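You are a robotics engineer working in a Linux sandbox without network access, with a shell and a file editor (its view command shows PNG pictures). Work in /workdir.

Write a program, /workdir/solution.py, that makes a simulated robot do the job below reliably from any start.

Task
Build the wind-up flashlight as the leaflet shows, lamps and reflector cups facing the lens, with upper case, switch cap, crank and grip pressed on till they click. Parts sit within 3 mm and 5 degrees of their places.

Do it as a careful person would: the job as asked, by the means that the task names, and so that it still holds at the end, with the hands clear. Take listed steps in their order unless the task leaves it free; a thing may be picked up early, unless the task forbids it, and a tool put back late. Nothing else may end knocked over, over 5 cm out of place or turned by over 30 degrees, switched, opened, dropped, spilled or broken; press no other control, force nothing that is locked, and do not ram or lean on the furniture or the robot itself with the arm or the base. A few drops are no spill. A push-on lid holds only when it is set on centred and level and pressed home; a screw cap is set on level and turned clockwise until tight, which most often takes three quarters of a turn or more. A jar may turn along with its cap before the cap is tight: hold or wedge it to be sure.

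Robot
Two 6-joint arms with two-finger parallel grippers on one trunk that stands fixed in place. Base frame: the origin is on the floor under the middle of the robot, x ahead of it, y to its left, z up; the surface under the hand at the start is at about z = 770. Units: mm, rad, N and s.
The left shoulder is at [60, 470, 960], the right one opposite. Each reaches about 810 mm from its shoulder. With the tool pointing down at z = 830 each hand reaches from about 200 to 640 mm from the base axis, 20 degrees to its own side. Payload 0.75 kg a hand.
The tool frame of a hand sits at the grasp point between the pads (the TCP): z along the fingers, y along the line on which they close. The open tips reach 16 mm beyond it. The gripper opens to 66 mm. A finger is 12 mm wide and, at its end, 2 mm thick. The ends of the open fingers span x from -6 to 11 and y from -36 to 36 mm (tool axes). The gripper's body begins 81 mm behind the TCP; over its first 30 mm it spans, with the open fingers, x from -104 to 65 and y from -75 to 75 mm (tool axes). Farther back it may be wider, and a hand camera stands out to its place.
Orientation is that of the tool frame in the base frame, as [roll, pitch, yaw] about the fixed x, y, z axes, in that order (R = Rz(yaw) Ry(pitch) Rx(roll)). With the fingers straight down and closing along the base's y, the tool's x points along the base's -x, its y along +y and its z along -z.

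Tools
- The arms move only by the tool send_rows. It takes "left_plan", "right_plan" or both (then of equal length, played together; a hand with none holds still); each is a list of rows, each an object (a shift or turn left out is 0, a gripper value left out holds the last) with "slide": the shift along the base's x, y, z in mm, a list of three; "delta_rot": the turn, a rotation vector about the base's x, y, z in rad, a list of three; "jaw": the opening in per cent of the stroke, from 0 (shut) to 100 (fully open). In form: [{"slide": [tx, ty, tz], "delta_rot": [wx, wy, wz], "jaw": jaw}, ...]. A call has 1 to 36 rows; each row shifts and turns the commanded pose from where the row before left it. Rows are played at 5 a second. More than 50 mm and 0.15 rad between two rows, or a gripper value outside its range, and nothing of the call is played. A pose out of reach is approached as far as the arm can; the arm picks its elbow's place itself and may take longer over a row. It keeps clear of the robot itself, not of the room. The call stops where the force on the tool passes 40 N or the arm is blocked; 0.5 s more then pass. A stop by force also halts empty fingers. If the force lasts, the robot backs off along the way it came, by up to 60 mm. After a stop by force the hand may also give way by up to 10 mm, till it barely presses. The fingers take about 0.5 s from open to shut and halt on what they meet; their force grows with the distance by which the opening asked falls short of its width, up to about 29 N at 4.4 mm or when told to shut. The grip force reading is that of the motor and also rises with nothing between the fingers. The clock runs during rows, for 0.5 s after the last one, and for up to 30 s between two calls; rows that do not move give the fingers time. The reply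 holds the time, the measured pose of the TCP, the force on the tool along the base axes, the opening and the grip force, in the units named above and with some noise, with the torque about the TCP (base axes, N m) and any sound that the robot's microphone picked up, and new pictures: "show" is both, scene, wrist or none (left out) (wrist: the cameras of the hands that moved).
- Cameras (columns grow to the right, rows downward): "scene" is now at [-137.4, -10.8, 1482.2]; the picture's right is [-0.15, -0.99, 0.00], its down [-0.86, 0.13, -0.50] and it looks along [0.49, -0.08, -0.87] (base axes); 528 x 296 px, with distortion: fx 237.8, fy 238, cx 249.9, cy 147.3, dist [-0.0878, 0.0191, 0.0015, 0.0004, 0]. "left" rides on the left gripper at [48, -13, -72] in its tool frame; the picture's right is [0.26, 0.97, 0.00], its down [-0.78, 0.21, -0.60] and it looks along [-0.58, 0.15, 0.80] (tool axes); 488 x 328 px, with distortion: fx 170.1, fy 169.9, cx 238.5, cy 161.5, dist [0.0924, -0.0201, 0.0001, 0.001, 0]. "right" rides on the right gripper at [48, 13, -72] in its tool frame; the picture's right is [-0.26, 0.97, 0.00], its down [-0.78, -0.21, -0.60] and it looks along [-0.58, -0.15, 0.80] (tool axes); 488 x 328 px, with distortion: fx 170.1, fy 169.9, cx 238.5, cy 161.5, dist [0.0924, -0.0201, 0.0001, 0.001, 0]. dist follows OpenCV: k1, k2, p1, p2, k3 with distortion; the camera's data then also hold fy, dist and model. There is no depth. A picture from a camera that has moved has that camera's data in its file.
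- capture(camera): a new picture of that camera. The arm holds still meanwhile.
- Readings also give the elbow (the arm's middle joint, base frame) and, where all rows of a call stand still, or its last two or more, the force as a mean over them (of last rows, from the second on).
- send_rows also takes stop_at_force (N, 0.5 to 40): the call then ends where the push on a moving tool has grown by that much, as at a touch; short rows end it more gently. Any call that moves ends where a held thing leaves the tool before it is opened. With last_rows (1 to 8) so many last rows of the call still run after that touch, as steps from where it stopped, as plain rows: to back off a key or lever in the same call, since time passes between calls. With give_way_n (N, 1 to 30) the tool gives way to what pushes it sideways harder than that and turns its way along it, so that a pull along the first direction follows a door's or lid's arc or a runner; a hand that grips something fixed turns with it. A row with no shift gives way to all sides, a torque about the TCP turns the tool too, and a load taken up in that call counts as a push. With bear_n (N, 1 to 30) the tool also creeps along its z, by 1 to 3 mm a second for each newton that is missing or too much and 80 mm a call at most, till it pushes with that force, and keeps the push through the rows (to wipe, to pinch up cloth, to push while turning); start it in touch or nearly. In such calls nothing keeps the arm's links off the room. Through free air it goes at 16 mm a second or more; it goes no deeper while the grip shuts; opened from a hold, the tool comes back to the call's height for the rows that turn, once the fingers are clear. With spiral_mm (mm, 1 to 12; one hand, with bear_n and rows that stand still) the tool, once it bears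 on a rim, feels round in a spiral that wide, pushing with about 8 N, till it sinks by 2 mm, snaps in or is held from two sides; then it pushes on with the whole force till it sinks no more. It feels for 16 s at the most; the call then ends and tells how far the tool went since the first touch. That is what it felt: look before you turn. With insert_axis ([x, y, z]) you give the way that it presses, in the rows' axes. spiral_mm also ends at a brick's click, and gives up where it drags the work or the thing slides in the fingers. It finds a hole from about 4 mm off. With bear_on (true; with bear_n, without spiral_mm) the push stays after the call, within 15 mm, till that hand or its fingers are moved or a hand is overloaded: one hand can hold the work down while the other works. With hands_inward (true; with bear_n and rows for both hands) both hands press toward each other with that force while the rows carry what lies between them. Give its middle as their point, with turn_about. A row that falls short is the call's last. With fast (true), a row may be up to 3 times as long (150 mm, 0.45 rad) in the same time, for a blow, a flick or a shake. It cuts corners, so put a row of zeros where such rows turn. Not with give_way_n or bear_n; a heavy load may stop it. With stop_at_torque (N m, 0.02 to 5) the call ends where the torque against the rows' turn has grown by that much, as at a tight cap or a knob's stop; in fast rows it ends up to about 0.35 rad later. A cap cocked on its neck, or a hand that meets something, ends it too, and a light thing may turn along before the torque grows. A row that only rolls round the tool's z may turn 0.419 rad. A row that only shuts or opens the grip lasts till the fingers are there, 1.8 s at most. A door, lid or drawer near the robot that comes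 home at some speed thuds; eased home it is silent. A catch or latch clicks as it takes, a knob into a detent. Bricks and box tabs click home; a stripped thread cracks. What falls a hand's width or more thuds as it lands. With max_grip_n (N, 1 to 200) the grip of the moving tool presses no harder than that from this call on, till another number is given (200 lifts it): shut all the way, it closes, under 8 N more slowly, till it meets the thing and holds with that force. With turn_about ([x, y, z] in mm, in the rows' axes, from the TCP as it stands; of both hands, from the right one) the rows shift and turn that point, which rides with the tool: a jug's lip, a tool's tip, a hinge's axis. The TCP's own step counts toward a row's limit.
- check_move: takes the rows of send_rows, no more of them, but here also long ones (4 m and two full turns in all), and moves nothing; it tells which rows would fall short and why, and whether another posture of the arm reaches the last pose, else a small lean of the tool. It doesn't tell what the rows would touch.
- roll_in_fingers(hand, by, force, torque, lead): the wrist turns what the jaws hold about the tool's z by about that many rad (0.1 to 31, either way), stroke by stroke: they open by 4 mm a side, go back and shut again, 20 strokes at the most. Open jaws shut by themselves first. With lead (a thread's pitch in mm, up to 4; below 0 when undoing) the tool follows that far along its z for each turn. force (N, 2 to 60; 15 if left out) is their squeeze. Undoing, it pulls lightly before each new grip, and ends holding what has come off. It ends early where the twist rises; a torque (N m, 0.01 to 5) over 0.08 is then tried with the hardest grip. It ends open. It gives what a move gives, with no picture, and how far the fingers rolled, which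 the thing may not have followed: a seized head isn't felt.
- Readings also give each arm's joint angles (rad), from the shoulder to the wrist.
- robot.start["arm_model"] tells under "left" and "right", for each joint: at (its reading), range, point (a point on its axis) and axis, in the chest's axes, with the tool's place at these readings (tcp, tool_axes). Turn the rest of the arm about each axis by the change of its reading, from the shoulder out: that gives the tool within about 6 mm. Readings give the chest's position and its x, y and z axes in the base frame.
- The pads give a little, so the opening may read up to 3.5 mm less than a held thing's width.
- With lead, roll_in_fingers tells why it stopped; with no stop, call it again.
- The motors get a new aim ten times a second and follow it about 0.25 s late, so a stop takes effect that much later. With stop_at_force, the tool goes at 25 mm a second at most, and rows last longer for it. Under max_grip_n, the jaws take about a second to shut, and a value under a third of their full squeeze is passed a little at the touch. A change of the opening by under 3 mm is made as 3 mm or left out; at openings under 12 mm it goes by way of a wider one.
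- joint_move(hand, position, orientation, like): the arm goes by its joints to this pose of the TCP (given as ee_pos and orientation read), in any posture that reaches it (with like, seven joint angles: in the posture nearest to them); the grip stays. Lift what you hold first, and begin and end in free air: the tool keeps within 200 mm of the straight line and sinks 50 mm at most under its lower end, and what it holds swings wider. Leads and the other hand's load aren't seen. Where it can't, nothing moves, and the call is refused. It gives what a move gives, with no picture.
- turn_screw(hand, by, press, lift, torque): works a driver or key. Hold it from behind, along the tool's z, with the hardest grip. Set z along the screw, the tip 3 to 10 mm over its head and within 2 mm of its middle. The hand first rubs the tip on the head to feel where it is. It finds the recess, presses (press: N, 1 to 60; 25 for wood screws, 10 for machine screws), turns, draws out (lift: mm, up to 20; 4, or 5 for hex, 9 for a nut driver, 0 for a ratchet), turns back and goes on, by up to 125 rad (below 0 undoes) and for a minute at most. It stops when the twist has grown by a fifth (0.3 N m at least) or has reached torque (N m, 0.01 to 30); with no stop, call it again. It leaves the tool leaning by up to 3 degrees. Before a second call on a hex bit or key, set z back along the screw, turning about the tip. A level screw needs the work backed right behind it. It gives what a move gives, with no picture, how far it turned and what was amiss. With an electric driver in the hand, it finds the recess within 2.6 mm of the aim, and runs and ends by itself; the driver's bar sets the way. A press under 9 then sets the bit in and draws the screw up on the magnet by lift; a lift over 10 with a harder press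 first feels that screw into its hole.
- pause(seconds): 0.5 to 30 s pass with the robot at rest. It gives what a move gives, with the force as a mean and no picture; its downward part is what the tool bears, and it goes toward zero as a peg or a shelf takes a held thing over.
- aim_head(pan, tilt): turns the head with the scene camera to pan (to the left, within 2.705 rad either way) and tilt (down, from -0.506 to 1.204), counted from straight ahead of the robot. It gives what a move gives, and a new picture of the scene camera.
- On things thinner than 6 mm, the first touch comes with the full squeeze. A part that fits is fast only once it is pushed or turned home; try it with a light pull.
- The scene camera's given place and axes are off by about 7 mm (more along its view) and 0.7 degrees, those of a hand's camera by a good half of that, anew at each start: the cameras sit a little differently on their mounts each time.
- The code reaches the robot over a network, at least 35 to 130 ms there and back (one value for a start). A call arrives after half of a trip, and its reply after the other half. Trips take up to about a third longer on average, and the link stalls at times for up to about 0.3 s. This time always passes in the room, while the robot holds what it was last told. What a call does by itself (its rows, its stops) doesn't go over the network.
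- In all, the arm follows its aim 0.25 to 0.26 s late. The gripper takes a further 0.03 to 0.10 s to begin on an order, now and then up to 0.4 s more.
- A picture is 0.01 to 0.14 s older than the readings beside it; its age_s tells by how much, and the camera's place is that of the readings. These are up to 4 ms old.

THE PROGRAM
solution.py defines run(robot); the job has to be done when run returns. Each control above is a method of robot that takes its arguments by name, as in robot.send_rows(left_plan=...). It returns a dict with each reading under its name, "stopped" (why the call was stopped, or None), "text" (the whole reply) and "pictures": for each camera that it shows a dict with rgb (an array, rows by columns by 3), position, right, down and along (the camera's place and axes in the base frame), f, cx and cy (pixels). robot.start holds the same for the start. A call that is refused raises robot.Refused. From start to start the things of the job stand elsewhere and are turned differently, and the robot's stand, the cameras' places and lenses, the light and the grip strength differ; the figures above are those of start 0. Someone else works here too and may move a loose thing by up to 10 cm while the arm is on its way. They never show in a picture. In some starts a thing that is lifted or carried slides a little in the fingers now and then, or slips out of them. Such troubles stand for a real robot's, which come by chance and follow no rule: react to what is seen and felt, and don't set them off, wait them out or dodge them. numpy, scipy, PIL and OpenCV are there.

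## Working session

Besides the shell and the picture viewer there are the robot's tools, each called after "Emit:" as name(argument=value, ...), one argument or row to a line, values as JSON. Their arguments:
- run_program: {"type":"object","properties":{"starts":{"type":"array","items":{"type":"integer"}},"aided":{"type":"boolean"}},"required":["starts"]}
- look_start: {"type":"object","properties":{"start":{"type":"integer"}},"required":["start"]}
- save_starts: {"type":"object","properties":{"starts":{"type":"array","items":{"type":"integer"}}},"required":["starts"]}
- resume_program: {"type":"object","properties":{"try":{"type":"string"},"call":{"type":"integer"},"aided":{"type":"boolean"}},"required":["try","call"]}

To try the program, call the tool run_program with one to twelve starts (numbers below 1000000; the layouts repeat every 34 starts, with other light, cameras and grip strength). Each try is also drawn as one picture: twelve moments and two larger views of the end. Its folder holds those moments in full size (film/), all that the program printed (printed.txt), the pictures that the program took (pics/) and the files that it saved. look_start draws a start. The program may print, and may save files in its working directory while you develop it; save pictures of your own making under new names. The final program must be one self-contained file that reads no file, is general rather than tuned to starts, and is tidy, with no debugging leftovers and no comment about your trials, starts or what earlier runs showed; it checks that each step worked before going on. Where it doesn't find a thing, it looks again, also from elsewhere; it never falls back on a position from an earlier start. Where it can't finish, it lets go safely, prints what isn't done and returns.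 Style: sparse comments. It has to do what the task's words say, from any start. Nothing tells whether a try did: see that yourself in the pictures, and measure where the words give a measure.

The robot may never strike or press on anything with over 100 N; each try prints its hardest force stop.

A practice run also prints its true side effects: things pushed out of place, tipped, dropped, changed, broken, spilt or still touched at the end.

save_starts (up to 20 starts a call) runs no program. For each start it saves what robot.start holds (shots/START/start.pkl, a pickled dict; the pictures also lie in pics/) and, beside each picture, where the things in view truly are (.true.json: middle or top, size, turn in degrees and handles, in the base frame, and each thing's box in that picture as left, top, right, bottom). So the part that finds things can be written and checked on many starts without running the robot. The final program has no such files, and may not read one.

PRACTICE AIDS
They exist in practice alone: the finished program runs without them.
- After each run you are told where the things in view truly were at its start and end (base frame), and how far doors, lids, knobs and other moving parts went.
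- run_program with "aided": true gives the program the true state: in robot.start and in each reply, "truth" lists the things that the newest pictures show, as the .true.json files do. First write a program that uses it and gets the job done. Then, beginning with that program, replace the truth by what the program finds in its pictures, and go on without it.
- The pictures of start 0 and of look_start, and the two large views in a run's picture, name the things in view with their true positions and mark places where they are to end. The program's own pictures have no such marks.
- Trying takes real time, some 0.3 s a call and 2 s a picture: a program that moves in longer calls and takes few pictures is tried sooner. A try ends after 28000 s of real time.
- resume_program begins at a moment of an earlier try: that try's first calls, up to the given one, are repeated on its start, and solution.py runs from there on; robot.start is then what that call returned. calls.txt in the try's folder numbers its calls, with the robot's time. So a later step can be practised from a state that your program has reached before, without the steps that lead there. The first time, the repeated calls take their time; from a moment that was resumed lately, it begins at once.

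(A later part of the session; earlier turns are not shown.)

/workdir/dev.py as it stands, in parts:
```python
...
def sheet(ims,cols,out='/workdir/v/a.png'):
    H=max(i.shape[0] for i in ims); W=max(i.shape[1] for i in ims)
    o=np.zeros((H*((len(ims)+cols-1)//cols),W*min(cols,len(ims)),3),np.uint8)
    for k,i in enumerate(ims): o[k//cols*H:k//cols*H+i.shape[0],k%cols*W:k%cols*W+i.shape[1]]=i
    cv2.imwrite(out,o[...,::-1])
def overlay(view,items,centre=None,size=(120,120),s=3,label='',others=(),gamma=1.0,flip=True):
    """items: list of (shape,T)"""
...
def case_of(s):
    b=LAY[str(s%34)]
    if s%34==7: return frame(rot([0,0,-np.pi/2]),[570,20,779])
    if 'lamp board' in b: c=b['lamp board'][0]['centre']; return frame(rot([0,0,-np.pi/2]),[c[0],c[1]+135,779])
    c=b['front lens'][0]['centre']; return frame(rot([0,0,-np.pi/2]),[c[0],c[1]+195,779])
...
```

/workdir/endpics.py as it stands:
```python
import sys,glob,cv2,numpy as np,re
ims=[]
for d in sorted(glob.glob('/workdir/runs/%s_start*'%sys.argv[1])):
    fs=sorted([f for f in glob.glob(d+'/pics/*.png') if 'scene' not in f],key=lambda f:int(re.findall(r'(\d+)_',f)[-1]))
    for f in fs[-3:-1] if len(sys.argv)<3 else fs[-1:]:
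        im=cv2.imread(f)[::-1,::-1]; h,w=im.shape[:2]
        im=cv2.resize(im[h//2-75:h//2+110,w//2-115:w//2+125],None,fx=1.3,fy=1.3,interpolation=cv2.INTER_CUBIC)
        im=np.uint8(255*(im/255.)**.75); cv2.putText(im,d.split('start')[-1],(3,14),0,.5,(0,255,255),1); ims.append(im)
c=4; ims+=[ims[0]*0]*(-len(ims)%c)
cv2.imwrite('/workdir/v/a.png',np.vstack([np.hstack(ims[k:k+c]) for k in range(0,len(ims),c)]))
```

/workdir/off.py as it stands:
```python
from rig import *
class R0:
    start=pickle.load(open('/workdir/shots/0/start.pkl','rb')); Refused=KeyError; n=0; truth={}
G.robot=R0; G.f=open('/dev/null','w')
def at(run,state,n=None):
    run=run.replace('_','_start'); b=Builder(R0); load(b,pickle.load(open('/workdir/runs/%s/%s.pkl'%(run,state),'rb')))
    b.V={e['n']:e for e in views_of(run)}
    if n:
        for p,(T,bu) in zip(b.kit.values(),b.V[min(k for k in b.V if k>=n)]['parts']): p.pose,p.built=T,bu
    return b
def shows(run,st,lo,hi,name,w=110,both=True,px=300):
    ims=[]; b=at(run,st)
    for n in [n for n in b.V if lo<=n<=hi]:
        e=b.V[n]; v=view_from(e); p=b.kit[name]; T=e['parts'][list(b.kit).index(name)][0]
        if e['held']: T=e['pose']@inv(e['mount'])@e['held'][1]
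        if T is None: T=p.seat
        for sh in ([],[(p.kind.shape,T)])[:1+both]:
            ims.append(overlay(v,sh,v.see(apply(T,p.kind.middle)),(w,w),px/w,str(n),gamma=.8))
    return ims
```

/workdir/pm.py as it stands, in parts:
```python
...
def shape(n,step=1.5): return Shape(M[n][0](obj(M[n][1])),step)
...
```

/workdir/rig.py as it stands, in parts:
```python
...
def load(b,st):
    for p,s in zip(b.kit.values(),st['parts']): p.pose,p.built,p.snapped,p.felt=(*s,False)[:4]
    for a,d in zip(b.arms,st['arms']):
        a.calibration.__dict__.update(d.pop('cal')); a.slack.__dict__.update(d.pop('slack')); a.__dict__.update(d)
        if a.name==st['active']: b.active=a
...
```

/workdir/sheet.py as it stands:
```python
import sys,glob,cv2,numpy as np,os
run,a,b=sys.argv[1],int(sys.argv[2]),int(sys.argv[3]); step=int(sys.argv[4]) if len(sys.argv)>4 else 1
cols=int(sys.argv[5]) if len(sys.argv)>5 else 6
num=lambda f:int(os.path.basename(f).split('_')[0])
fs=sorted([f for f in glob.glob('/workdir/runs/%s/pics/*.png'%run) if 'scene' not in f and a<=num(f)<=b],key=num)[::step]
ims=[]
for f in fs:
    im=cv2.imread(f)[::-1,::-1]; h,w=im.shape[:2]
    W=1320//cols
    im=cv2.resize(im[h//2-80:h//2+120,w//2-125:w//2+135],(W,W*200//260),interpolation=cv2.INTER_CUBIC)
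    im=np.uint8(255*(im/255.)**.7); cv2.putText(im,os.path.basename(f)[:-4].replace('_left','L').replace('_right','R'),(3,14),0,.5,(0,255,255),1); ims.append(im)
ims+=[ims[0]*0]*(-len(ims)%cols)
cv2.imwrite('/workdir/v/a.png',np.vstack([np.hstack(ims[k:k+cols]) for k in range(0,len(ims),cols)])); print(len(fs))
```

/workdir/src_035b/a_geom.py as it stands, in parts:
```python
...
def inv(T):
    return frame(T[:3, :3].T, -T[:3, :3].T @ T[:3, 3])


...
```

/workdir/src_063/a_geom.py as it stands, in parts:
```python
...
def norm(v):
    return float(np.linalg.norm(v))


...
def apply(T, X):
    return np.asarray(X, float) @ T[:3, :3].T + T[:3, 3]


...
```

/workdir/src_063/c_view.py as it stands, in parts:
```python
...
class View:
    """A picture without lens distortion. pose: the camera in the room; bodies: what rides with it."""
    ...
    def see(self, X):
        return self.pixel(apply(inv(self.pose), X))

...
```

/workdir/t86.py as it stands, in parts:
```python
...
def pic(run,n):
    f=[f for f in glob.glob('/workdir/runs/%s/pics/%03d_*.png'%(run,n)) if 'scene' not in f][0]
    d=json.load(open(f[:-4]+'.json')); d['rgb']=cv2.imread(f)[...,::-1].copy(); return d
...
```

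Emit:
run_program(
  starts=[374,377,381,385,389,392,395,398,402,405],
)

```text
start 374: the program ran to its end; ended at 1907 s after 927 calls; force stops 0; side effects: none; picture: runs/064_start374/film.png
truly, at the start (base frame, mm): dynamo middle [303.0, 185.0, 791.0], turned 111.0 degrees; storage cell middle [359.0, 199.0, 789.0], turned 135.0 degrees; storage cell middle [383.0, 251.0, 789.0], turned -106.0 degrees; small gear middle [444.0, 388.0, 779.0], turned -43.0 degrees; middle gear middle [345.0, 366.0, 781.0], turned 5.0 degrees; drive gear middle [274.0, 279.0, 792.0], turned -115.0 degrees; lamp board middle [420.0, -65.0, 794.0], turned -90.0 degrees; triple reflector middle [496.0, -178.0, 776.0], turned 14.0 degrees; front lens middle [420.0, -125.0, 794.0], turned -90.0 degrees; upper case middle [310.0, 70.0, 792.0], turned -90.0 degrees; switch cap middle [267.0, -205.0, 783.0], turned -155.0 degrees; winding crank middle [259.0, -77.0, 786.0], turned 79.0 degrees; crank grip middle [323.0, -48.0, 786.0], turned 54.0 degrees; flashlight leaflet middle [602.0, 181.0, 903.0], turned -91.0 degrees; assembly board middle [360.0, 70.0, 779.0], turned -90.0 degrees; lower case middle [420.0, 70.0, 796.0], turned -90.0 degrees
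truly, at the end (base frame, mm): upper case middle [420.0, 71.0, 812.0], turned -89.0 degrees; switch cap middle [421.0, 19.0, 824.0], turned 125.0 degrees; winding crank middle [420.0, 28.0, 833.0], turned 91.0 degrees; crank grip middle [420.0, 0.0, 843.0], turned -75.0 degrees; dead battery middle [298.0, 480.0, 798.0], turned 147.0 degrees; new white battery middle [262.0, 480.0, 798.0], turned 147.0 degrees; dead battery middle [298.0, 525.0, 798.0], turned 147.0 degrees; new white battery middle [262.0, 525.0, 798.0], turned 147.0 degrees; battery stand middle [280.0, 525.0, 781.0], turned -90.0 degrees; dead battery middle [298.0, 570.0, 798.0], turned 147.0 degrees; new white battery middle [262.0, 570.0, 798.0], turned 147.0 degrees; rechargeable battery middle [562.0, -449.0, 779.0], turned -14.0 degrees; rechargeable battery box middle [575.0, -416.0, 791.0], turned -104.0 degrees; untested alkaline battery middle [542.0, -306.0, 779.0], turned 17.0 degrees; rechargeable battery middle [576.0, -440.0, 779.0], turned 168.0 degrees; sponge middle [565.0, -530.0, 786.0]
truly, parts that move: test key slides from 0 (shut) to 2 (open) mm: -0 at the start, -0 to -0 on the way, -0 at the end
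The flashlight is built.

start 377: the program ran to its end; ended at 1962 s after 967 calls; force stops 0; side effects: none; picture: runs/064_start377/film.png
truly, at the start (base frame, mm): dynamo middle [354.0, 208.0, 791.0], turned -128.0 degrees; storage cell middle [540.0, 198.0, 777.0], turned -93.0 degrees; storage cell middle [474.0, 312.0, 789.0], turned -70.0 degrees; small gear middle [478.0, 249.0, 788.0], turned 83.0 degrees; middle gear middle [364.0, 338.0, 786.0], turned 25.0 degrees; drive gear middle [530.0, 323.0, 789.0], turned 13.0 degrees; lamp board middle [470.0, -65.0, 794.0], turned -90.0 degrees; triple reflector middle [496.0, -203.0, 794.0], turned 31.0 degrees; front lens middle [470.0, -125.0, 794.0], turned -90.0 degrees; upper case middle [360.0, 70.0, 792.0], turned -90.0 degrees; switch cap middle [534.0, 7.0, 774.0], turned 33.0 degrees; winding crank middle [404.0, -75.0, 786.0], turned 28.0 degrees; crank grip middle [448.0, -198.0, 786.0], turned 106.0 degrees; assembly board middle [410.0, 70.0, 779.0], turned -90.0 degrees; lower case middle [470.0, 70.0, 796.0], turned -90.0 degrees; flat battery box middle [608.0, -135.0, 791.0], turned -81.0 degrees
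truly, at the end (base frame, mm): upper case middle [470.0, 71.0, 812.0], turned -89.0 degrees; switch cap middle [471.0, 19.0, 824.0], turned 4.0 degrees; winding crank middle [470.0, 27.0, 833.0], turned 90.0 degrees; crank grip middle [471.0, -1.0, 843.0], turned -173.0 degrees; new white battery middle [312.0, 480.0, 798.0], turned 147.0 degrees; dead battery middle [348.0, 480.0, 798.0], turned 147.0 degrees; new white battery middle [312.0, 525.0, 798.0], turned 147.0 degrees; dead battery middle [348.0, 525.0, 798.0], turned 147.0 degrees; battery stand middle [330.0, 525.0, 781.0], turned -90.0 degrees; new white battery middle [312.0, 570.0, 798.0], turned 147.0 degrees; dead battery middle [348.0, 570.0, 798.0], turned 147.0 degrees; untested alkaline battery middle [592.0, -306.0, 779.0], turned 17.0 degrees; rechargeable battery box middle [625.0, -416.0, 791.0], turned -104.0 degrees; test battery box middle [592.0, -280.0, 791.0], turned -95.0 degrees; rechargeable battery middle [626.0, -440.0, 779.0], turned 168.0 degrees; sponge middle [615.0, -530.0, 786.0]
The flashlight is built.

start 381: the program ran to its end; ended at 2081 s after 1062 calls; force stops 0; side effects: none; picture: runs/064_start381/film.png
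truly, at the start (base frame, mm): dynamo middle [406.0, 177.0, 791.0], turned 98.0 degrees; storage cell middle [572.0, 334.0, 780.0], turned 137.0 degrees; small gear middle [536.0, 208.0, 788.0], turned -78.0 degrees; middle gear middle [463.0, 129.0, 786.0], turned 22.0 degrees; drive gear middle [502.0, 283.0, 792.0], turned 77.0 degrees; lamp board middle [570.0, -115.0, 794.0], turned -90.0 degrees; triple reflector middle [644.0, -250.0, 776.0], turned -27.0 degrees; front lens middle [570.0, -175.0, 794.0], turned -90.0 degrees; upper case middle [460.0, 20.0, 792.0], turned -90.0 degrees; winding crank middle [435.0, -87.0, 786.0], turned 14.0 degrees; crank grip middle [408.0, -27.0, 786.0], turned -6.0 degrees; new white battery middle [412.0, 430.0, 798.0], turned 147.0 degrees; dead battery middle [448.0, 430.0, 798.0], turned 147.0 degrees; new white battery middle [412.0, 475.0, 798.0], turned 147.0 degrees; dead battery middle [448.0, 475.0, 798.0], turned 147.0 degrees; battery stand middle [430.0, 475.0, 781.0], turned -90.0 degrees
truly, at the end (base frame, mm): upper case middle [569.0, 20.0, 812.0], turned -89.0 degrees; winding crank middle [566.0, -23.0, 832.0], turned 85.0 degrees; crank grip middle [563.0, -50.0, 843.0], turned -150.0 degrees; new white battery middle [412.0, 430.0, 798.0], turned 147.0 degrees; new white battery middle [412.0, 475.0, 798.0], turned 147.0 degrees; new white battery middle [412.0, 520.0, 798.0], turned 147.0 degrees; dead battery middle [448.0, 430.0, 798.0], turned 147.0 degrees; dead battery middle [448.0, 475.0, 798.0], turned 147.0 degrees; battery stand middle [430.0, 475.0, 781.0], turned -90.0 degrees; dead battery middle [448.0, 520.0, 798.0], turned 147.0 degrees; test battery box middle [692.0,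 -330.0, 791.0], turned -95.0 degrees
crank: stopped in row 4 (right hand): the held thing left the tool; the commanded pose is now the measured one
The flashlight is built.

start 385: the program ran to its end; ended at 1881 s after 930 calls; force stops 0; side effects: none; picture: runs/064_start385/film.png
truly, at the start (base frame, mm): dynamo middle [371.0, 104.0, 791.0], turned -142.0 degrees; storage cell middle [392.0, 184.0, 789.0], turned -54.0 degrees; storage cell middle [499.0, 226.0, 789.0], turned 93.0 degrees; small gear middle [427.0, 232.0, 788.0], turned -150.0 degrees; middle gear middle [296.0, 158.0, 784.0], turned 122.0 degrees; drive gear middle [452.0, 111.0, 792.0], turned 74.0 degrees; lamp board middle [470.0, -165.0, 794.0], turned -90.0 degrees; triple reflector middle [492.0, -267.0, 794.0], turned -68.0 degrees; front lens middle [470.0, -225.0, 794.0], turned -90.0 degrees; upper case middle [308.0, -33.0, 791.0], turned -90.0 degrees; switch cap middle [393.0, -188.0, 783.0], turned -84.0 degrees; winding crank middle [322.0, -324.0, 782.0], turned 92.0 degrees; crank grip middle [526.0, -328.0, 777.0], turned -65.0 degrees; assembly board middle [410.0, -30.0, 779.0], turned -90.0 degrees; lower case middle [470.0, -30.0, 796.0], turned -90.0 degrees; new white battery middle [312.0, 380.0, 798.0], turned 147.0 degrees
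truly, at the end (base frame, mm): dynamo middle [470.0, 23.0, 795.0], turned -137.0 degrees; storage cell middle [486.0, -63.0, 793.0], turned 88.0 degrees; small gear middle [470.0, 3.0, 805.0], turned 145.0 degrees; middle gear middle [471.0, -21.0, 808.0], turned -114.0 degrees; drive gear middle [471.0, -48.0, 818.0], turned 156.0 degrees; lamp board middle [471.0, -79.0, 798.0], turned -90.0 degrees; triple reflector middle [471.0, -89.0, 798.0], turned -90.0 degrees; front lens middle [470.0, -100.0, 798.0], turned -90.0 degrees; upper case middle [471.0, -29.0, 812.0], turned -90.0 degrees; switch cap middle [470.0, -81.0, 824.0], turned -83.0 degrees; winding crank middle [473.0, -72.0, 832.0], turned 95.0 degrees; crank grip middle [476.0, -100.0, 843.0], turned -87.0 degrees; new white battery middle [312.0, 425.0, 798.0], turned 147.0 degrees; new white battery middle [312.0, 470.0, 798.0], turned 147.0 degrees; dead battery middle [348.0, 425.0, 798.0], turned 147.0 degrees; dead battery middle [348.0, 470.0, 798.0], turned 147.0 degrees
The flashlight is built.

start 389: the program ran to its end; ended at 1711 s after 879 calls; force stops 0; side effects: none; picture: runs/064_start389/film.png
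truly, at the start (base frame, mm): dynamo middle [536.0, -33.0, 791.0], turned -9.0 degrees; storage cell middle [482.0, 180.0, 789.0], turned 124.0 degrees; storage cell middle [475.0, 334.0, 789.0], turned 100.0 degrees; small gear middle [548.0, 308.0, 788.0], turned -137.0 degrees; middle gear middle [587.0, 145.0, 781.0], turned -99.0 degrees; drive gear middle [403.0, 349.0, 792.0], turned 165.0 degrees; lamp board middle [520.0, -65.0, 794.0], turned -90.0 degrees; triple reflector middle [404.0, 15.0, 794.0], turned -81.0 degrees; front lens middle [520.0, -125.0, 794.0], turned -90.0 degrees; upper case middle [390.0, 130.0, 792.0], turned -104.0 degrees; winding crank middle [497.0, -180.0, 786.0], turned -114.0 degrees; crank grip middle [353.0, -200.0, 786.0], turned -178.0 degrees; assembly board middle [460.0, 70.0, 779.0], turned -90.0 degrees; lower case middle [520.0, 70.0, 796.0], turned -90.0 degrees; flat battery box middle [658.0, -135.0, 791.0], turned -81.0 degrees; test battery box middle [642.0, -280.0, 791.0], turned -95.0 degrees
truly, at the end (base frame, mm): upper case middle [521.0, 70.0, 812.0], turned -91.0 degrees; switch cap middle [521.0, 18.0, 824.0], turned 76.0 degrees; winding crank middle [521.0, 27.0, 833.0], turned 91.0 degrees; crank grip middle [522.0, -1.0, 843.0], turned -97.0 degrees; battery stand middle [380.0, 525.0, 781.0], turned -90.0 degrees; untested alkaline battery middle [642.0, -306.0, 779.0], turned 17.0 degrees; sponge middle [665.0, -530.0, 786.0]; rechargeable battery box middle [675.0, -416.0, 791.0], turned -104.0 degrees; test battery box middle [642.0, -280.0, 791.0], turned -95.0 degrees; rechargeable battery middle [676.0, -440.0, 779.0], turned 168.0 degrees
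truly, parts that move: test key slides from 0 (shut) to 2 (open) mm: -0 at the start, -0 to -0 on the way, -0 at the end
The flashlight is built.

start 392: the program ran to its end; ended at 1838 s after 893 calls; force stops 0; side effects: none; picture: runs/064_start392/film.png
truly, at the start (base frame, mm): dynamo middle [535.0, 31.0, 782.0], turned -156.0 degrees; storage cell middle [392.0, 163.0, 789.0], turned 134.0 degrees; storage cell middle [503.0, 205.0, 789.0], turned 177.0 degrees; small gear middle [497.0, 164.0, 788.0], turned -29.0 degrees; middle gear middle [401.0, 103.0, 786.0], turned -168.0 degrees; drive gear middle [307.0, 93.0, 792.0], turned -55.0 degrees; lamp board middle [470.0, -165.0, 794.0], turned -90.0 degrees; triple reflector middle [405.0, -213.0, 794.0], turned -3.0 degrees; front lens middle [470.0, -225.0, 794.0], turned -90.0 degrees; upper case middle [360.0, -30.0, 792.0], turned -90.0 degrees; switch cap middle [311.0, -27.0, 783.0], turned 92.0 degrees; winding crank middle [342.0, -291.0, 786.0], turned -112.0 degrees; crank grip middle [314.0, -173.0, 786.0], turned 0.0 degrees; assembly board middle [410.0, -30.0, 779.0], turned -90.0 degrees; lower case middle [470.0, -30.0, 796.0], turned -90.0 degrees; flashlight leaflet middle [665.0, 70.0, 903.0], turned -90.0 degrees
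truly, at the end (base frame, mm): drive gear middle [471.0, -47.0, 818.0], turned -76.0 degrees; triple reflector middle [471.0, -89.0, 798.0], turned -90.0 degrees; front lens middle [471.0, -99.0, 798.0], turned 90.0 degrees; upper case middle [471.0, -29.0, 812.0], turned -90.0 degrees; switch cap middle [471.0, -81.0, 824.0], turned 73.0 degrees; winding crank middle [472.0, -72.0, 833.0], turned 93.0 degrees; battery stand middle [330.0, 425.0, 781.0], turned -90.0 degrees; untested alkaline battery middle [592.0, -406.0, 779.0], turned 17.0 degrees; test battery box middle [592.0, -380.0, 791.0], turned -95.0 degrees; untested alkaline battery middle [589.0, -367.0, 779.0], turned 157.0 degrees; untested alkaline battery middle [600.0, -345.0, 779.0], turned -3.0 degrees; rechargeable battery box middle [625.0, -516.0, 791.0], turned -104.0 degrees; rechargeable battery middle [626.0, -540.0, 779.0], turned 168.0 degrees; flat battery box middle [608.0, -235.0, 791.0], turned -81.0 degrees; sponge middle [615.0, -630.0, 786.0]
truly, parts that move: test key slides from 0 (shut) to 2 (open) mm: -0 at the start, -0 to -0 on the way, -0 at the end
The flashlight is built.

start 395: the program ran to its end; ended at 1987 s after 996 calls; force stops 0; side effects: none; picture: runs/064_start395/film.png
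truly, at the start (base frame, mm): dynamo middle [480.0, -255.0, 786.0], turned 82.0 degrees; storage cell middle [328.0, 213.0, 780.0], turned 82.0 degrees; storage cell middle [377.0, 177.0, 789.0], turned -36.0 degrees; small gear middle [451.0, 106.0, 788.0], turned 35.0 degrees; middle gear middle [265.0, 83.0, 786.0], turned -6.0 degrees; drive gear middle [322.0, 91.0, 792.0], turned -177.0 degrees; lamp board middle [420.0, -215.0, 794.0], turned -90.0 degrees; triple reflector middle [368.0, -243.0, 794.0], turned -110.0 degrees; front lens middle [420.0, -275.0, 794.0], turned -90.0 degrees; upper case middle [307.0, -60.0, 792.0], turned -119.0 degrees; switch cap middle [432.0, -374.0, 774.0], turned 153.0 degrees; winding crank middle [326.0, -342.0, 786.0], turned -46.0 degrees; crank grip middle [442.0, -340.0, 786.0], turned 162.0 degrees; lower case middle [420.0, -80.0, 796.0], turned -90.0 degrees; assembly board middle [360.0, -80.0, 779.0], turned -90.0 degrees; flashlight leaflet middle [622.0, 60.0, 903.0], turned -90.0 degrees
truly, at the end (base frame, mm): dynamo middle [420.0, -27.0, 795.0], turned 167.0 degrees; drive gear middle [420.0, -98.0, 818.0], turned 153.0 degrees; triple reflector middle [420.0, -140.0, 798.0], turned -90.0 degrees; front lens middle [421.0, -150.0, 798.0], turned -90.0 degrees; upper case middle [420.0, -79.0, 812.0], turned -89.0 degrees; switch cap middle [420.0, -131.0, 824.0], turned 111.0 degrees; winding crank middle [422.0, -123.0, 833.0], turned 96.0 degrees; crank grip middle [425.0, -150.0, 843.0], turned 140.0 degrees; dead battery middle [298.0, 420.0, 798.0], turned 147.0 degrees; new white battery middle [262.0, 420.0, 798.0], turned 147.0 degrees; dead battery middle [298.0, 375.0, 798.0], turned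 147.0 degrees; new white battery middle [262.0, 375.0, 798.0], turned 147.0 degrees; dead battery middle [298.0, 330.0, 798.0], turned 147.0 degrees; battery stand middle [280.0, 375.0, 781.0], turned -90.0 degrees; new white battery middle [262.0, 330.0, 798.0], turned 147.0 degrees; test battery box middle [542.0, -430.0, 791.0], turned -95.0 degrees
truly, parts that move: test key slides from 0 (shut) to 2 (open) mm: -0 at the start, -0 to -0 on the way, -0 at the end
The flashlight is built.

start 398: the program ran to its end; ended at 1824 s after 913 calls; force stops 0; side effects: none; picture: runs/064_start398/film.png
truly, at the start (base frame, mm): dynamo middle [351.0, 245.0, 791.0], turned -98.0 degrees; storage cell middle [300.0, 314.0, 780.0], turned 79.0 degrees; storage cell middle [434.0, 296.0, 789.0], turned -91.0 degrees; small gear middle [411.0, 353.0, 779.0], turned -74.0 degrees; middle gear middle [374.0, 140.0, 786.0], turned -68.0 degrees; drive gear middle [288.0, 221.0, 792.0], turned 167.0 degrees; lamp board middle [420.0, -115.0, 794.0], turned -90.0 degrees; triple reflector middle [366.0, 18.0, 794.0], turned -19.0 degrees; front lens middle [420.0, -175.0, 794.0], turned -90.0 degrees; upper case middle [310.0, 20.0, 792.0], turned -90.0 degrees; switch cap middle [329.0, -160.0, 783.0], turned -118.0 degrees; winding crank middle [400.0, -280.0, 778.0], turned -8.0 degrees; crank grip middle [407.0, -219.0, 786.0], turned -160.0 degrees; assembly board middle [360.0, 20.0, 779.0], turned -90.0 degrees; lower case middle [420.0, 20.0, 796.0], turned -90.0 degrees; flat battery box middle [558.0, -185.0, 791.0], turned -81.0 degrees
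truly, at the end (base frame, mm): dynamo middle [421.0, 73.0, 795.0], turned -139.0 degrees; storage cell middle [406.0, -13.0, 793.0], turned -82.0 degrees; storage cell middle [436.0, -13.0, 793.0], turned -24.0 degrees; small gear middle [421.0, 53.0, 805.0], turned -85.0 degrees; middle gear middle [421.0, 29.0, 808.0], turned -69.0 degrees; drive gear middle [422.0, 3.0, 818.0], turned -128.0 degrees; lamp board middle [421.0, -29.0, 798.0], turned -91.0 degrees; triple reflector middle [421.0, -40.0, 798.0], turned -90.0 degrees; front lens middle [421.0, -50.0, 798.0], turned 89.0 degrees; upper case middle [421.0, 21.0, 812.0], turned -90.0 degrees; winding crank middle [424.0, -22.0, 833.0], turned 94.0 degrees; crank grip middle [426.0, -50.0, 843.0], turned 172.0 degrees; dead battery middle [298.0, 475.0, 798.0], turned 147.0 degrees; new white battery middle [262.0, 475.0, 798.0], turned 147.0 degrees; dead battery middle [298.0, 520.0, 798.0], turned 147.0 degrees; battery stand middle [280.0, 475.0, 781.0], turned -90.0 degrees
The flashlight is built.

start 402: the program ran to its end; ended at 2762 s after 1334 calls; force stops 0; side effects: none; picture: runs/064_start402/film.png
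truly, at the start (base frame, mm): dynamo middle [352.0, 249.0, 791.0], turned -153.0 degrees; storage cell middle [454.0, 247.0, 789.0], turned 56.0 degrees; storage cell middle [518.0, 149.0, 789.0], turned -4.0 degrees; small gear middle [553.0, 293.0, 779.0], turned 30.0 degrees; middle gear middle [391.0, 103.0, 786.0], turned -145.0 degrees; drive gear middle [386.0, 171.0, 792.0], turned -157.0 degrees; lamp board middle [520.0, -165.0, 794.0], turned -90.0 degrees; triple reflector middle [555.0, -326.0, 791.0], turned -37.0 degrees; front lens middle [520.0, -225.0, 794.0], turned -90.0 degrees; upper case middle [410.0, -30.0, 792.0], turned -90.0 degrees; switch cap middle [444.0, -240.0, 783.0], turned -55.0 degrees; winding crank middle [362.0, -208.0, 786.0], turned 81.0 degrees; crank grip middle [497.0, -197.0, 786.0], turned -80.0 degrees; assembly board middle [460.0, -30.0, 779.0], turned -90.0 degrees; lower case middle [520.0, -30.0, 796.0], turned -90.0 degrees; new white battery middle [362.0, 380.0, 798.0], turned 147.0 degrees
truly, at the end (base frame, mm): dynamo middle [520.0, 23.0, 795.0], turned 47.0 degrees; storage cell middle [536.0, -63.0, 793.0], turned -58.0 degrees; storage cell middle [506.0, -63.0, 793.0], turned -78.0 degrees; small gear middle [520.0, 3.0, 805.0], turned -83.0 degrees; middle gear middle [521.0, -21.0, 808.0], turned -159.0 degrees; drive gear middle [521.0, -47.0, 818.0], turned -32.0 degrees; lamp board middle [520.0, -79.0, 798.0], turned -90.0 degrees; triple reflector middle [520.0, -90.0, 798.0], turned -90.0 degrees; upper case middle [520.0, -29.0, 812.0], turned -90.0 degrees; switch cap middle [520.0, -81.0, 824.0], turned -78.0 degrees; winding crank middle [522.0, -72.0, 833.0], turned 93.0 degrees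; crank grip middle [523.0, -100.0, 843.0], turned -102.0 degrees; new white battery middle [362.0, 425.0, 798.0], turned 147.0 degrees; new white battery middle [362.0, 470.0, 798.0], turned 147.0 degrees; new white battery middle [362.0, 380.0, 798.0], turned 147.0 degrees; dead battery middle [398.0, 425.0, 798.0], turned 147.0 degrees
lens: the lens has slid in the fingers
The flashlight is built.

start 405: the program ran to its end; ended at 1789 s after 867 calls; force stops 0; side effects: none; picture: runs/064_start405/film.png
truly, at the start (base frame, mm): dynamo middle [483.0, 17.0, 782.0], turned 120.0 degrees; storage cell middle [351.0, 363.0, 780.0], turned 6.0 degrees; storage cell middle [443.0, 282.0, 789.0], turned 149.0 degrees; small gear middle [374.0, 277.0, 788.0], turned -52.0 degrees; middle gear middle [343.0, 197.0, 786.0], turned 44.0 degrees; drive gear middle [476.0, 195.0, 790.0], turned -156.0 degrees; lamp board middle [420.0, -65.0, 794.0], turned -90.0 degrees; triple reflector middle [358.0, -82.0, 794.0], turned -92.0 degrees; front lens middle [420.0, -125.0, 794.0], turned -90.0 degrees; upper case middle [310.0, 70.0, 792.0], turned -90.0 degrees; switch cap middle [366.0, 42.0, 783.0], turned -109.0 degrees; winding crank middle [300.0, -201.0, 785.0], turned 126.0 degrees; crank grip middle [362.0, -122.0, 786.0], turned -21.0 degrees; assembly board middle [360.0, 70.0, 779.0], turned -90.0 degrees; lower case middle [420.0, 70.0, 796.0], turned -90.0 degrees; flat battery box middle [558.0, -135.0, 791.0], turned -81.0 degrees
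truly, at the end (base frame, mm): upper case middle [420.0, 71.0, 812.0], turned -89.0 degrees; switch cap middle [421.0, 19.0, 824.0], turned -127.0 degrees; winding crank middle [423.0, 28.0, 833.0], turned 98.0 degrees; crank grip middle [427.0, 0.0, 843.0], turned -90.0 degrees; new white battery middle [262.0, 525.0, 798.0], turned 147.0 degrees; battery stand middle [280.0, 525.0, 781.0], turned -90.0 degrees; dead battery middle [298.0, 570.0, 798.0], turned 147.0 degrees; new white battery middle [262.0, 570.0, 798.0], turned 147.0 degrees; untested alkaline battery middle [542.0, -306.0, 779.0], turned 17.0 degrees; rechargeable battery middle [561.0, -449.0, 779.0], turned -14.0 degrees; rechargeable battery box middle [575.0, -416.0, 791.0], turned -104.0 degrees; test battery box middle [542.0, -280.0, 791.0], turned -95.0 degrees; rechargeable battery middle [576.0, -440.0, 779.0], turned 168.0 degrees; rechargeable battery middle [578.0, -391.0, 779.0], turned -38.0 degrees; sponge middle [565.0, -530.0, 786.0]; tail cap middle [680.0, -535.0, 867.0], turned -90.0 degrees
The flashlight is built.
```

```bash
cd /workdir; cmp solution.py cand_063.py && echo same; python endpics.py 064; cp v/a.png v/end.png
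cat > revpics2.py <<'EOF'
import sys,glob,cv2,numpy as np,os
ims=[]
for d in sorted(glob.glob('/workdir/runs/%s_start*'%sys.argv[1])):
    fs=sorted([f for f in glob.glob(d+'/pics/*.png') if 'scene' not in f],key=lambda f:int(os.path.basename(f).split('_')[0]))
    good=[]
    for f in fs:
        im=cv2.imread(f)[::-1,::-1]; h,w=im.shape[:2]; c=im[h//2-75:h//2+110,w//2-115:w//2+125]
        H,S,V=cv2.split(cv2.cvtColor(c,cv2.COLOR_BGR2HSV))
        red=(((H<5)|(H>174))&(S>115)&(V>70)).sum(); org=((H>8)&(H<19)&(S>115)).sum(); gr=((H>42)&(H<85)&(S>60)).sum(); ye=((H>22)&(H<34)&(S>120)).sum()
        if red>350 and org>1200 and gr>60 and ye>40: good.append((f,c))
    for f,c in good[-4:]:
        im=cv2.resize(c,None,fx=1.3,fy=1.3,interpolation=cv2.INTER_CUBIC)
        im=np.uint8(255*(im/255.)**.85); cv2.putText(im,d.split('start')[-1]+' '+os.path.basename(f)[:4],(3,14),0,.5,(0,255,255),1); ims.append(im)
for name,some in ('r1',ims[:20]),('r2',ims[20:]):
    c=4; some+=[some[0]*0]*(-len(some)%c)
    cv2.imwrite('/workdir/v/%s.png'%name,np.vstack([np.hstack(some[k:k+c]) for k in range(0,len(some),c)]))
EOF
python revpics2.py 064
```

```text
same
```

View /workdir/v/end.png

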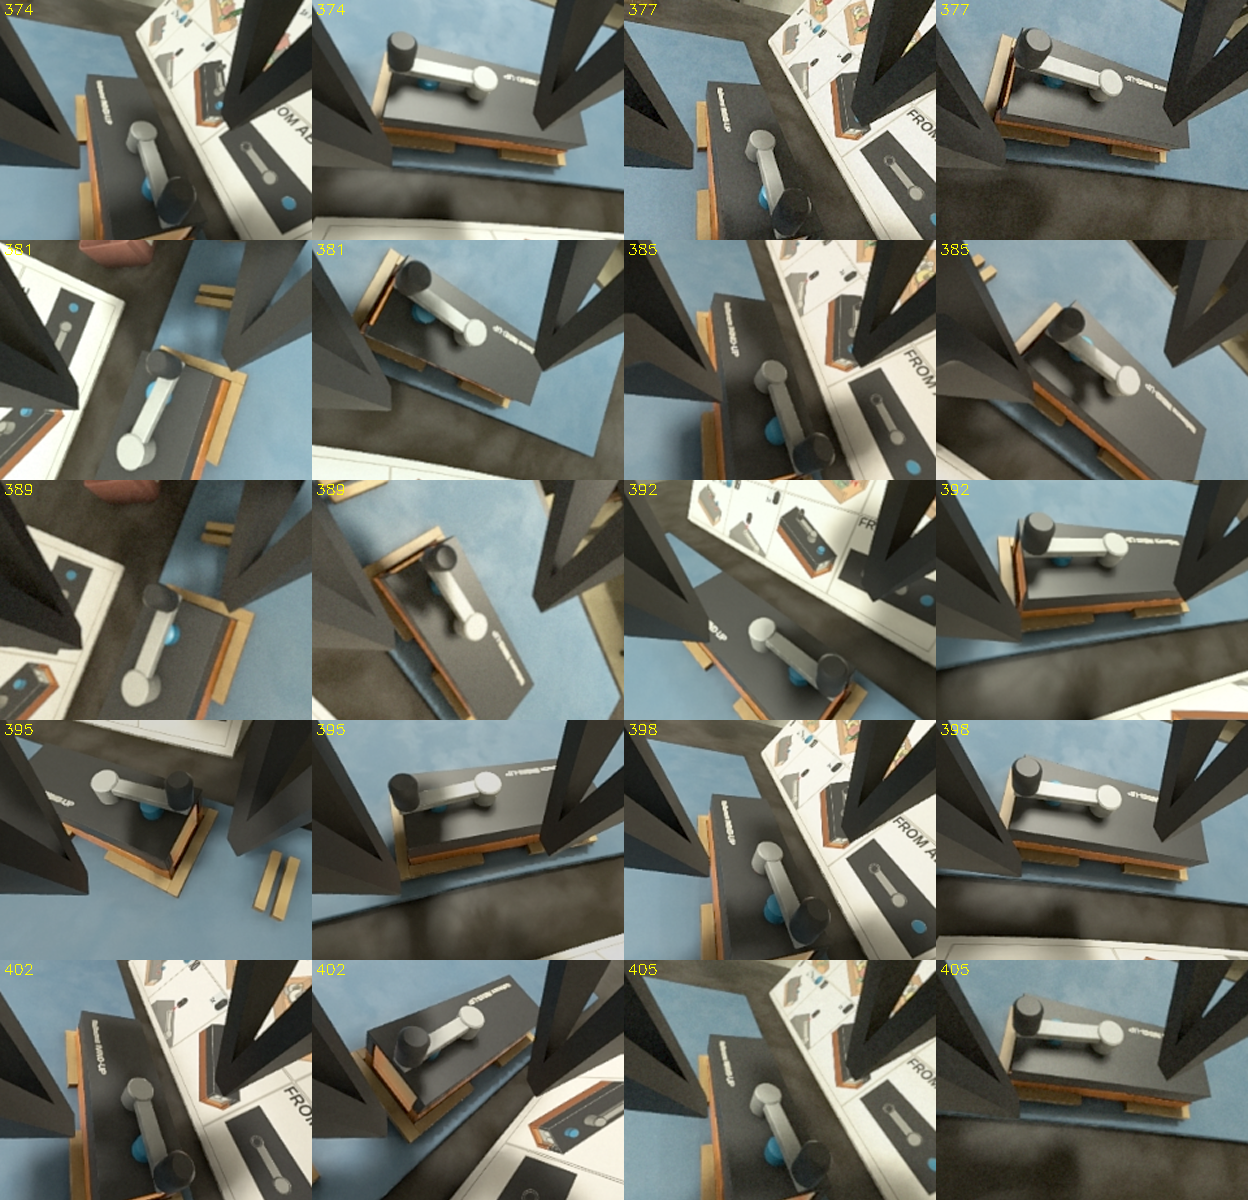

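View /workdir/v/r1.png

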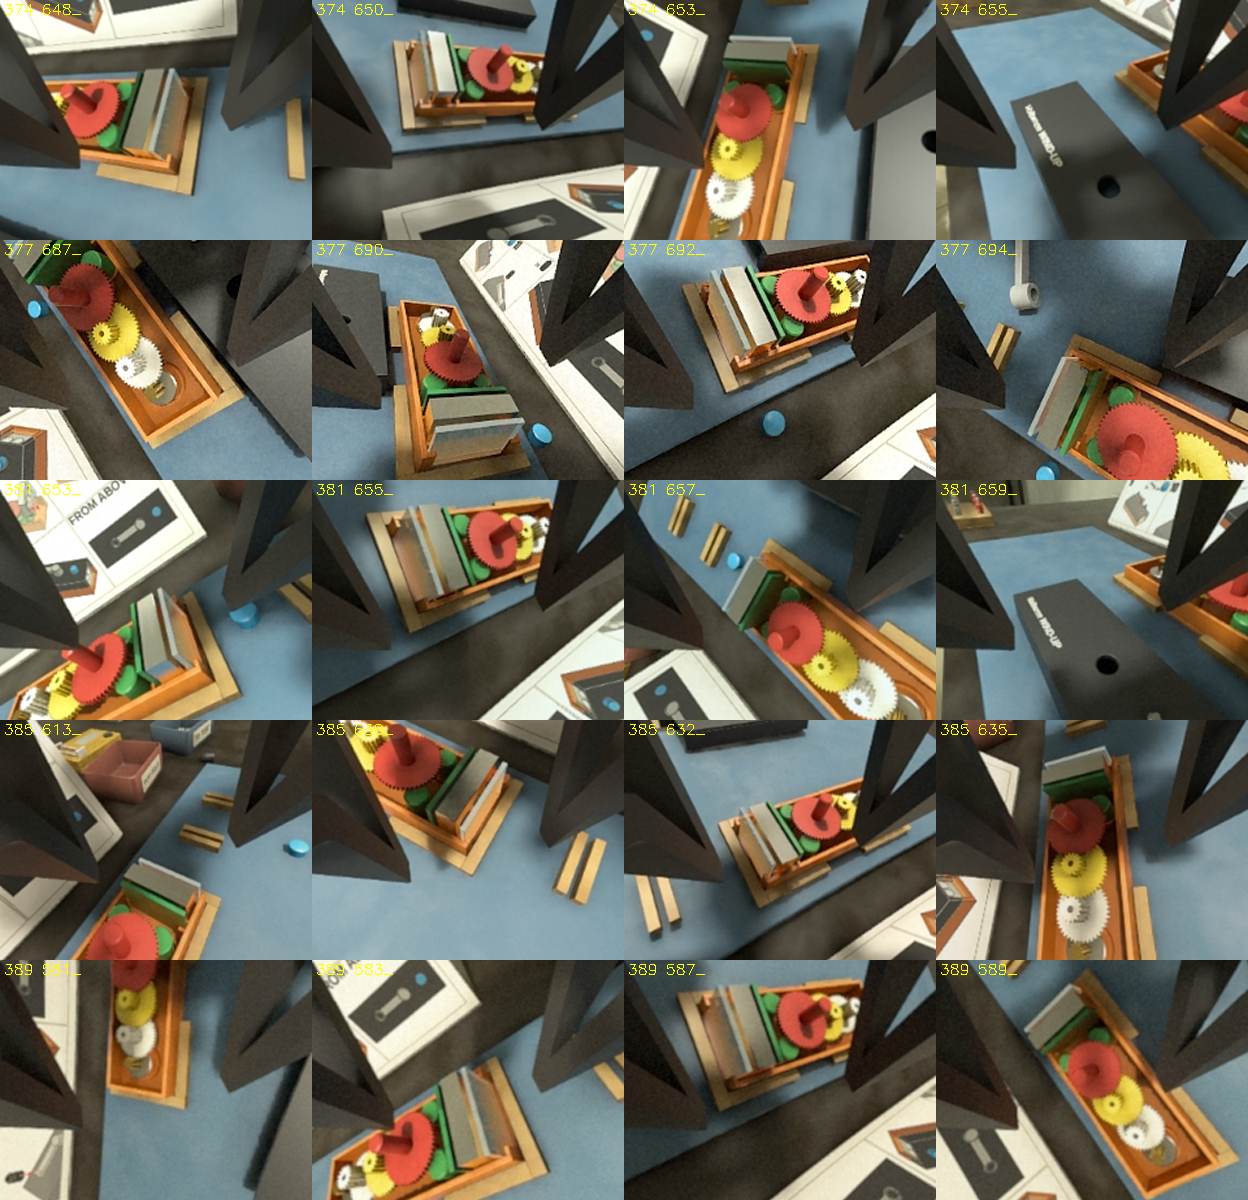

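View /workdir/v/r2.png

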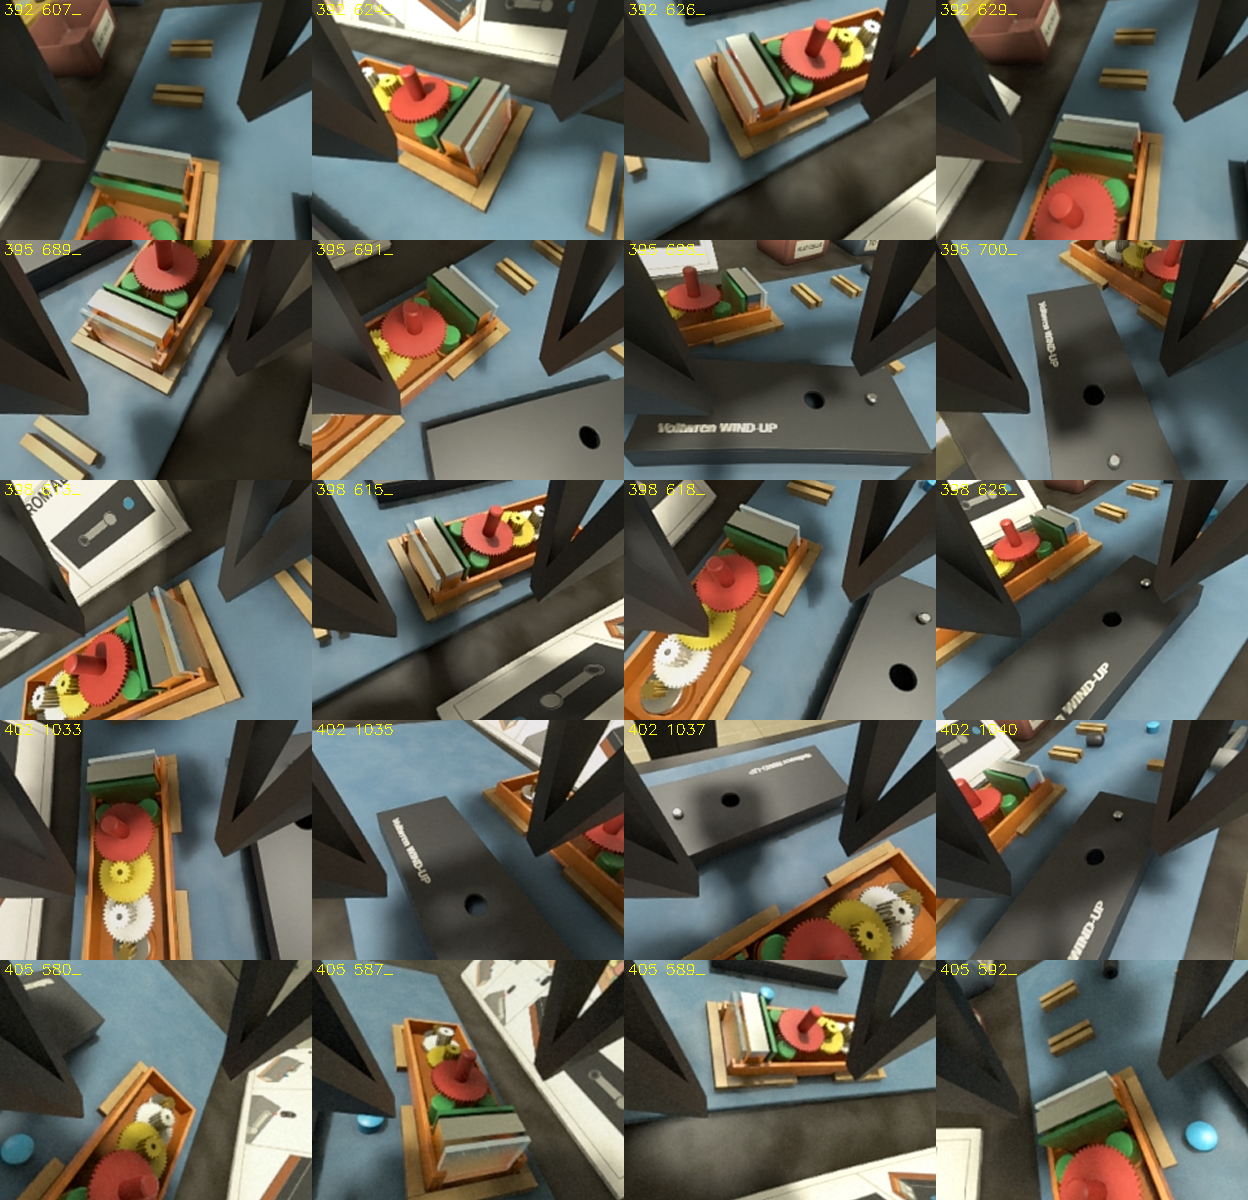

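```bash
cd /workdir; cat > t98.py <<'EOF'
from t86 import *
import os
num=lambda f:int(os.path.basename(f).split('_')[0])
ims=[]
for s in 374,377,381,389,392,395,405:
    run='064_start%d'%s; B=case_of(s%34); row=[]
    fs=sorted([f for f in glob.glob('runs/%s/pics/*.png'%run) if 'scene' not in f],key=num)
    front=[]
    for f in fs:
        d=json.load(open(f[:-4]+'.json')); c=apply(inv(B),np.array(d['position']))
        if not(c[0]>105 and norm(c-[60,0,19])<185 and 330<num(f)<640): continue
        v=View(pic(run,num(f))); v.pose=inv(B)@v.pose; uv=v.see(np.array([60,0,19.]))
        if 150<uv[0]<340 and 70<uv[1]<230: front.append((num(f),v,uv))
    pick=[front[k] for k in np.unique(np.linspace(0,len(front)-1,7).astype(int))]
    row=[overlay(v,[],uv,(100,100),1.8,'%d %d'%(s,n),gamma=.8) for n,v,uv in pick]
    ims+=row+[row[0]*0]*(7-len(row))
sheet(ims,7,'v/face.png')
EOF
python t98.py; python sheet.py 064_start381 790 1010 2 7; cp v/a.png v/m381.png; python sheet.py 064_start402 560 1020 4 7; cp v/a.png v/m402.png
```

```text
27
26
```

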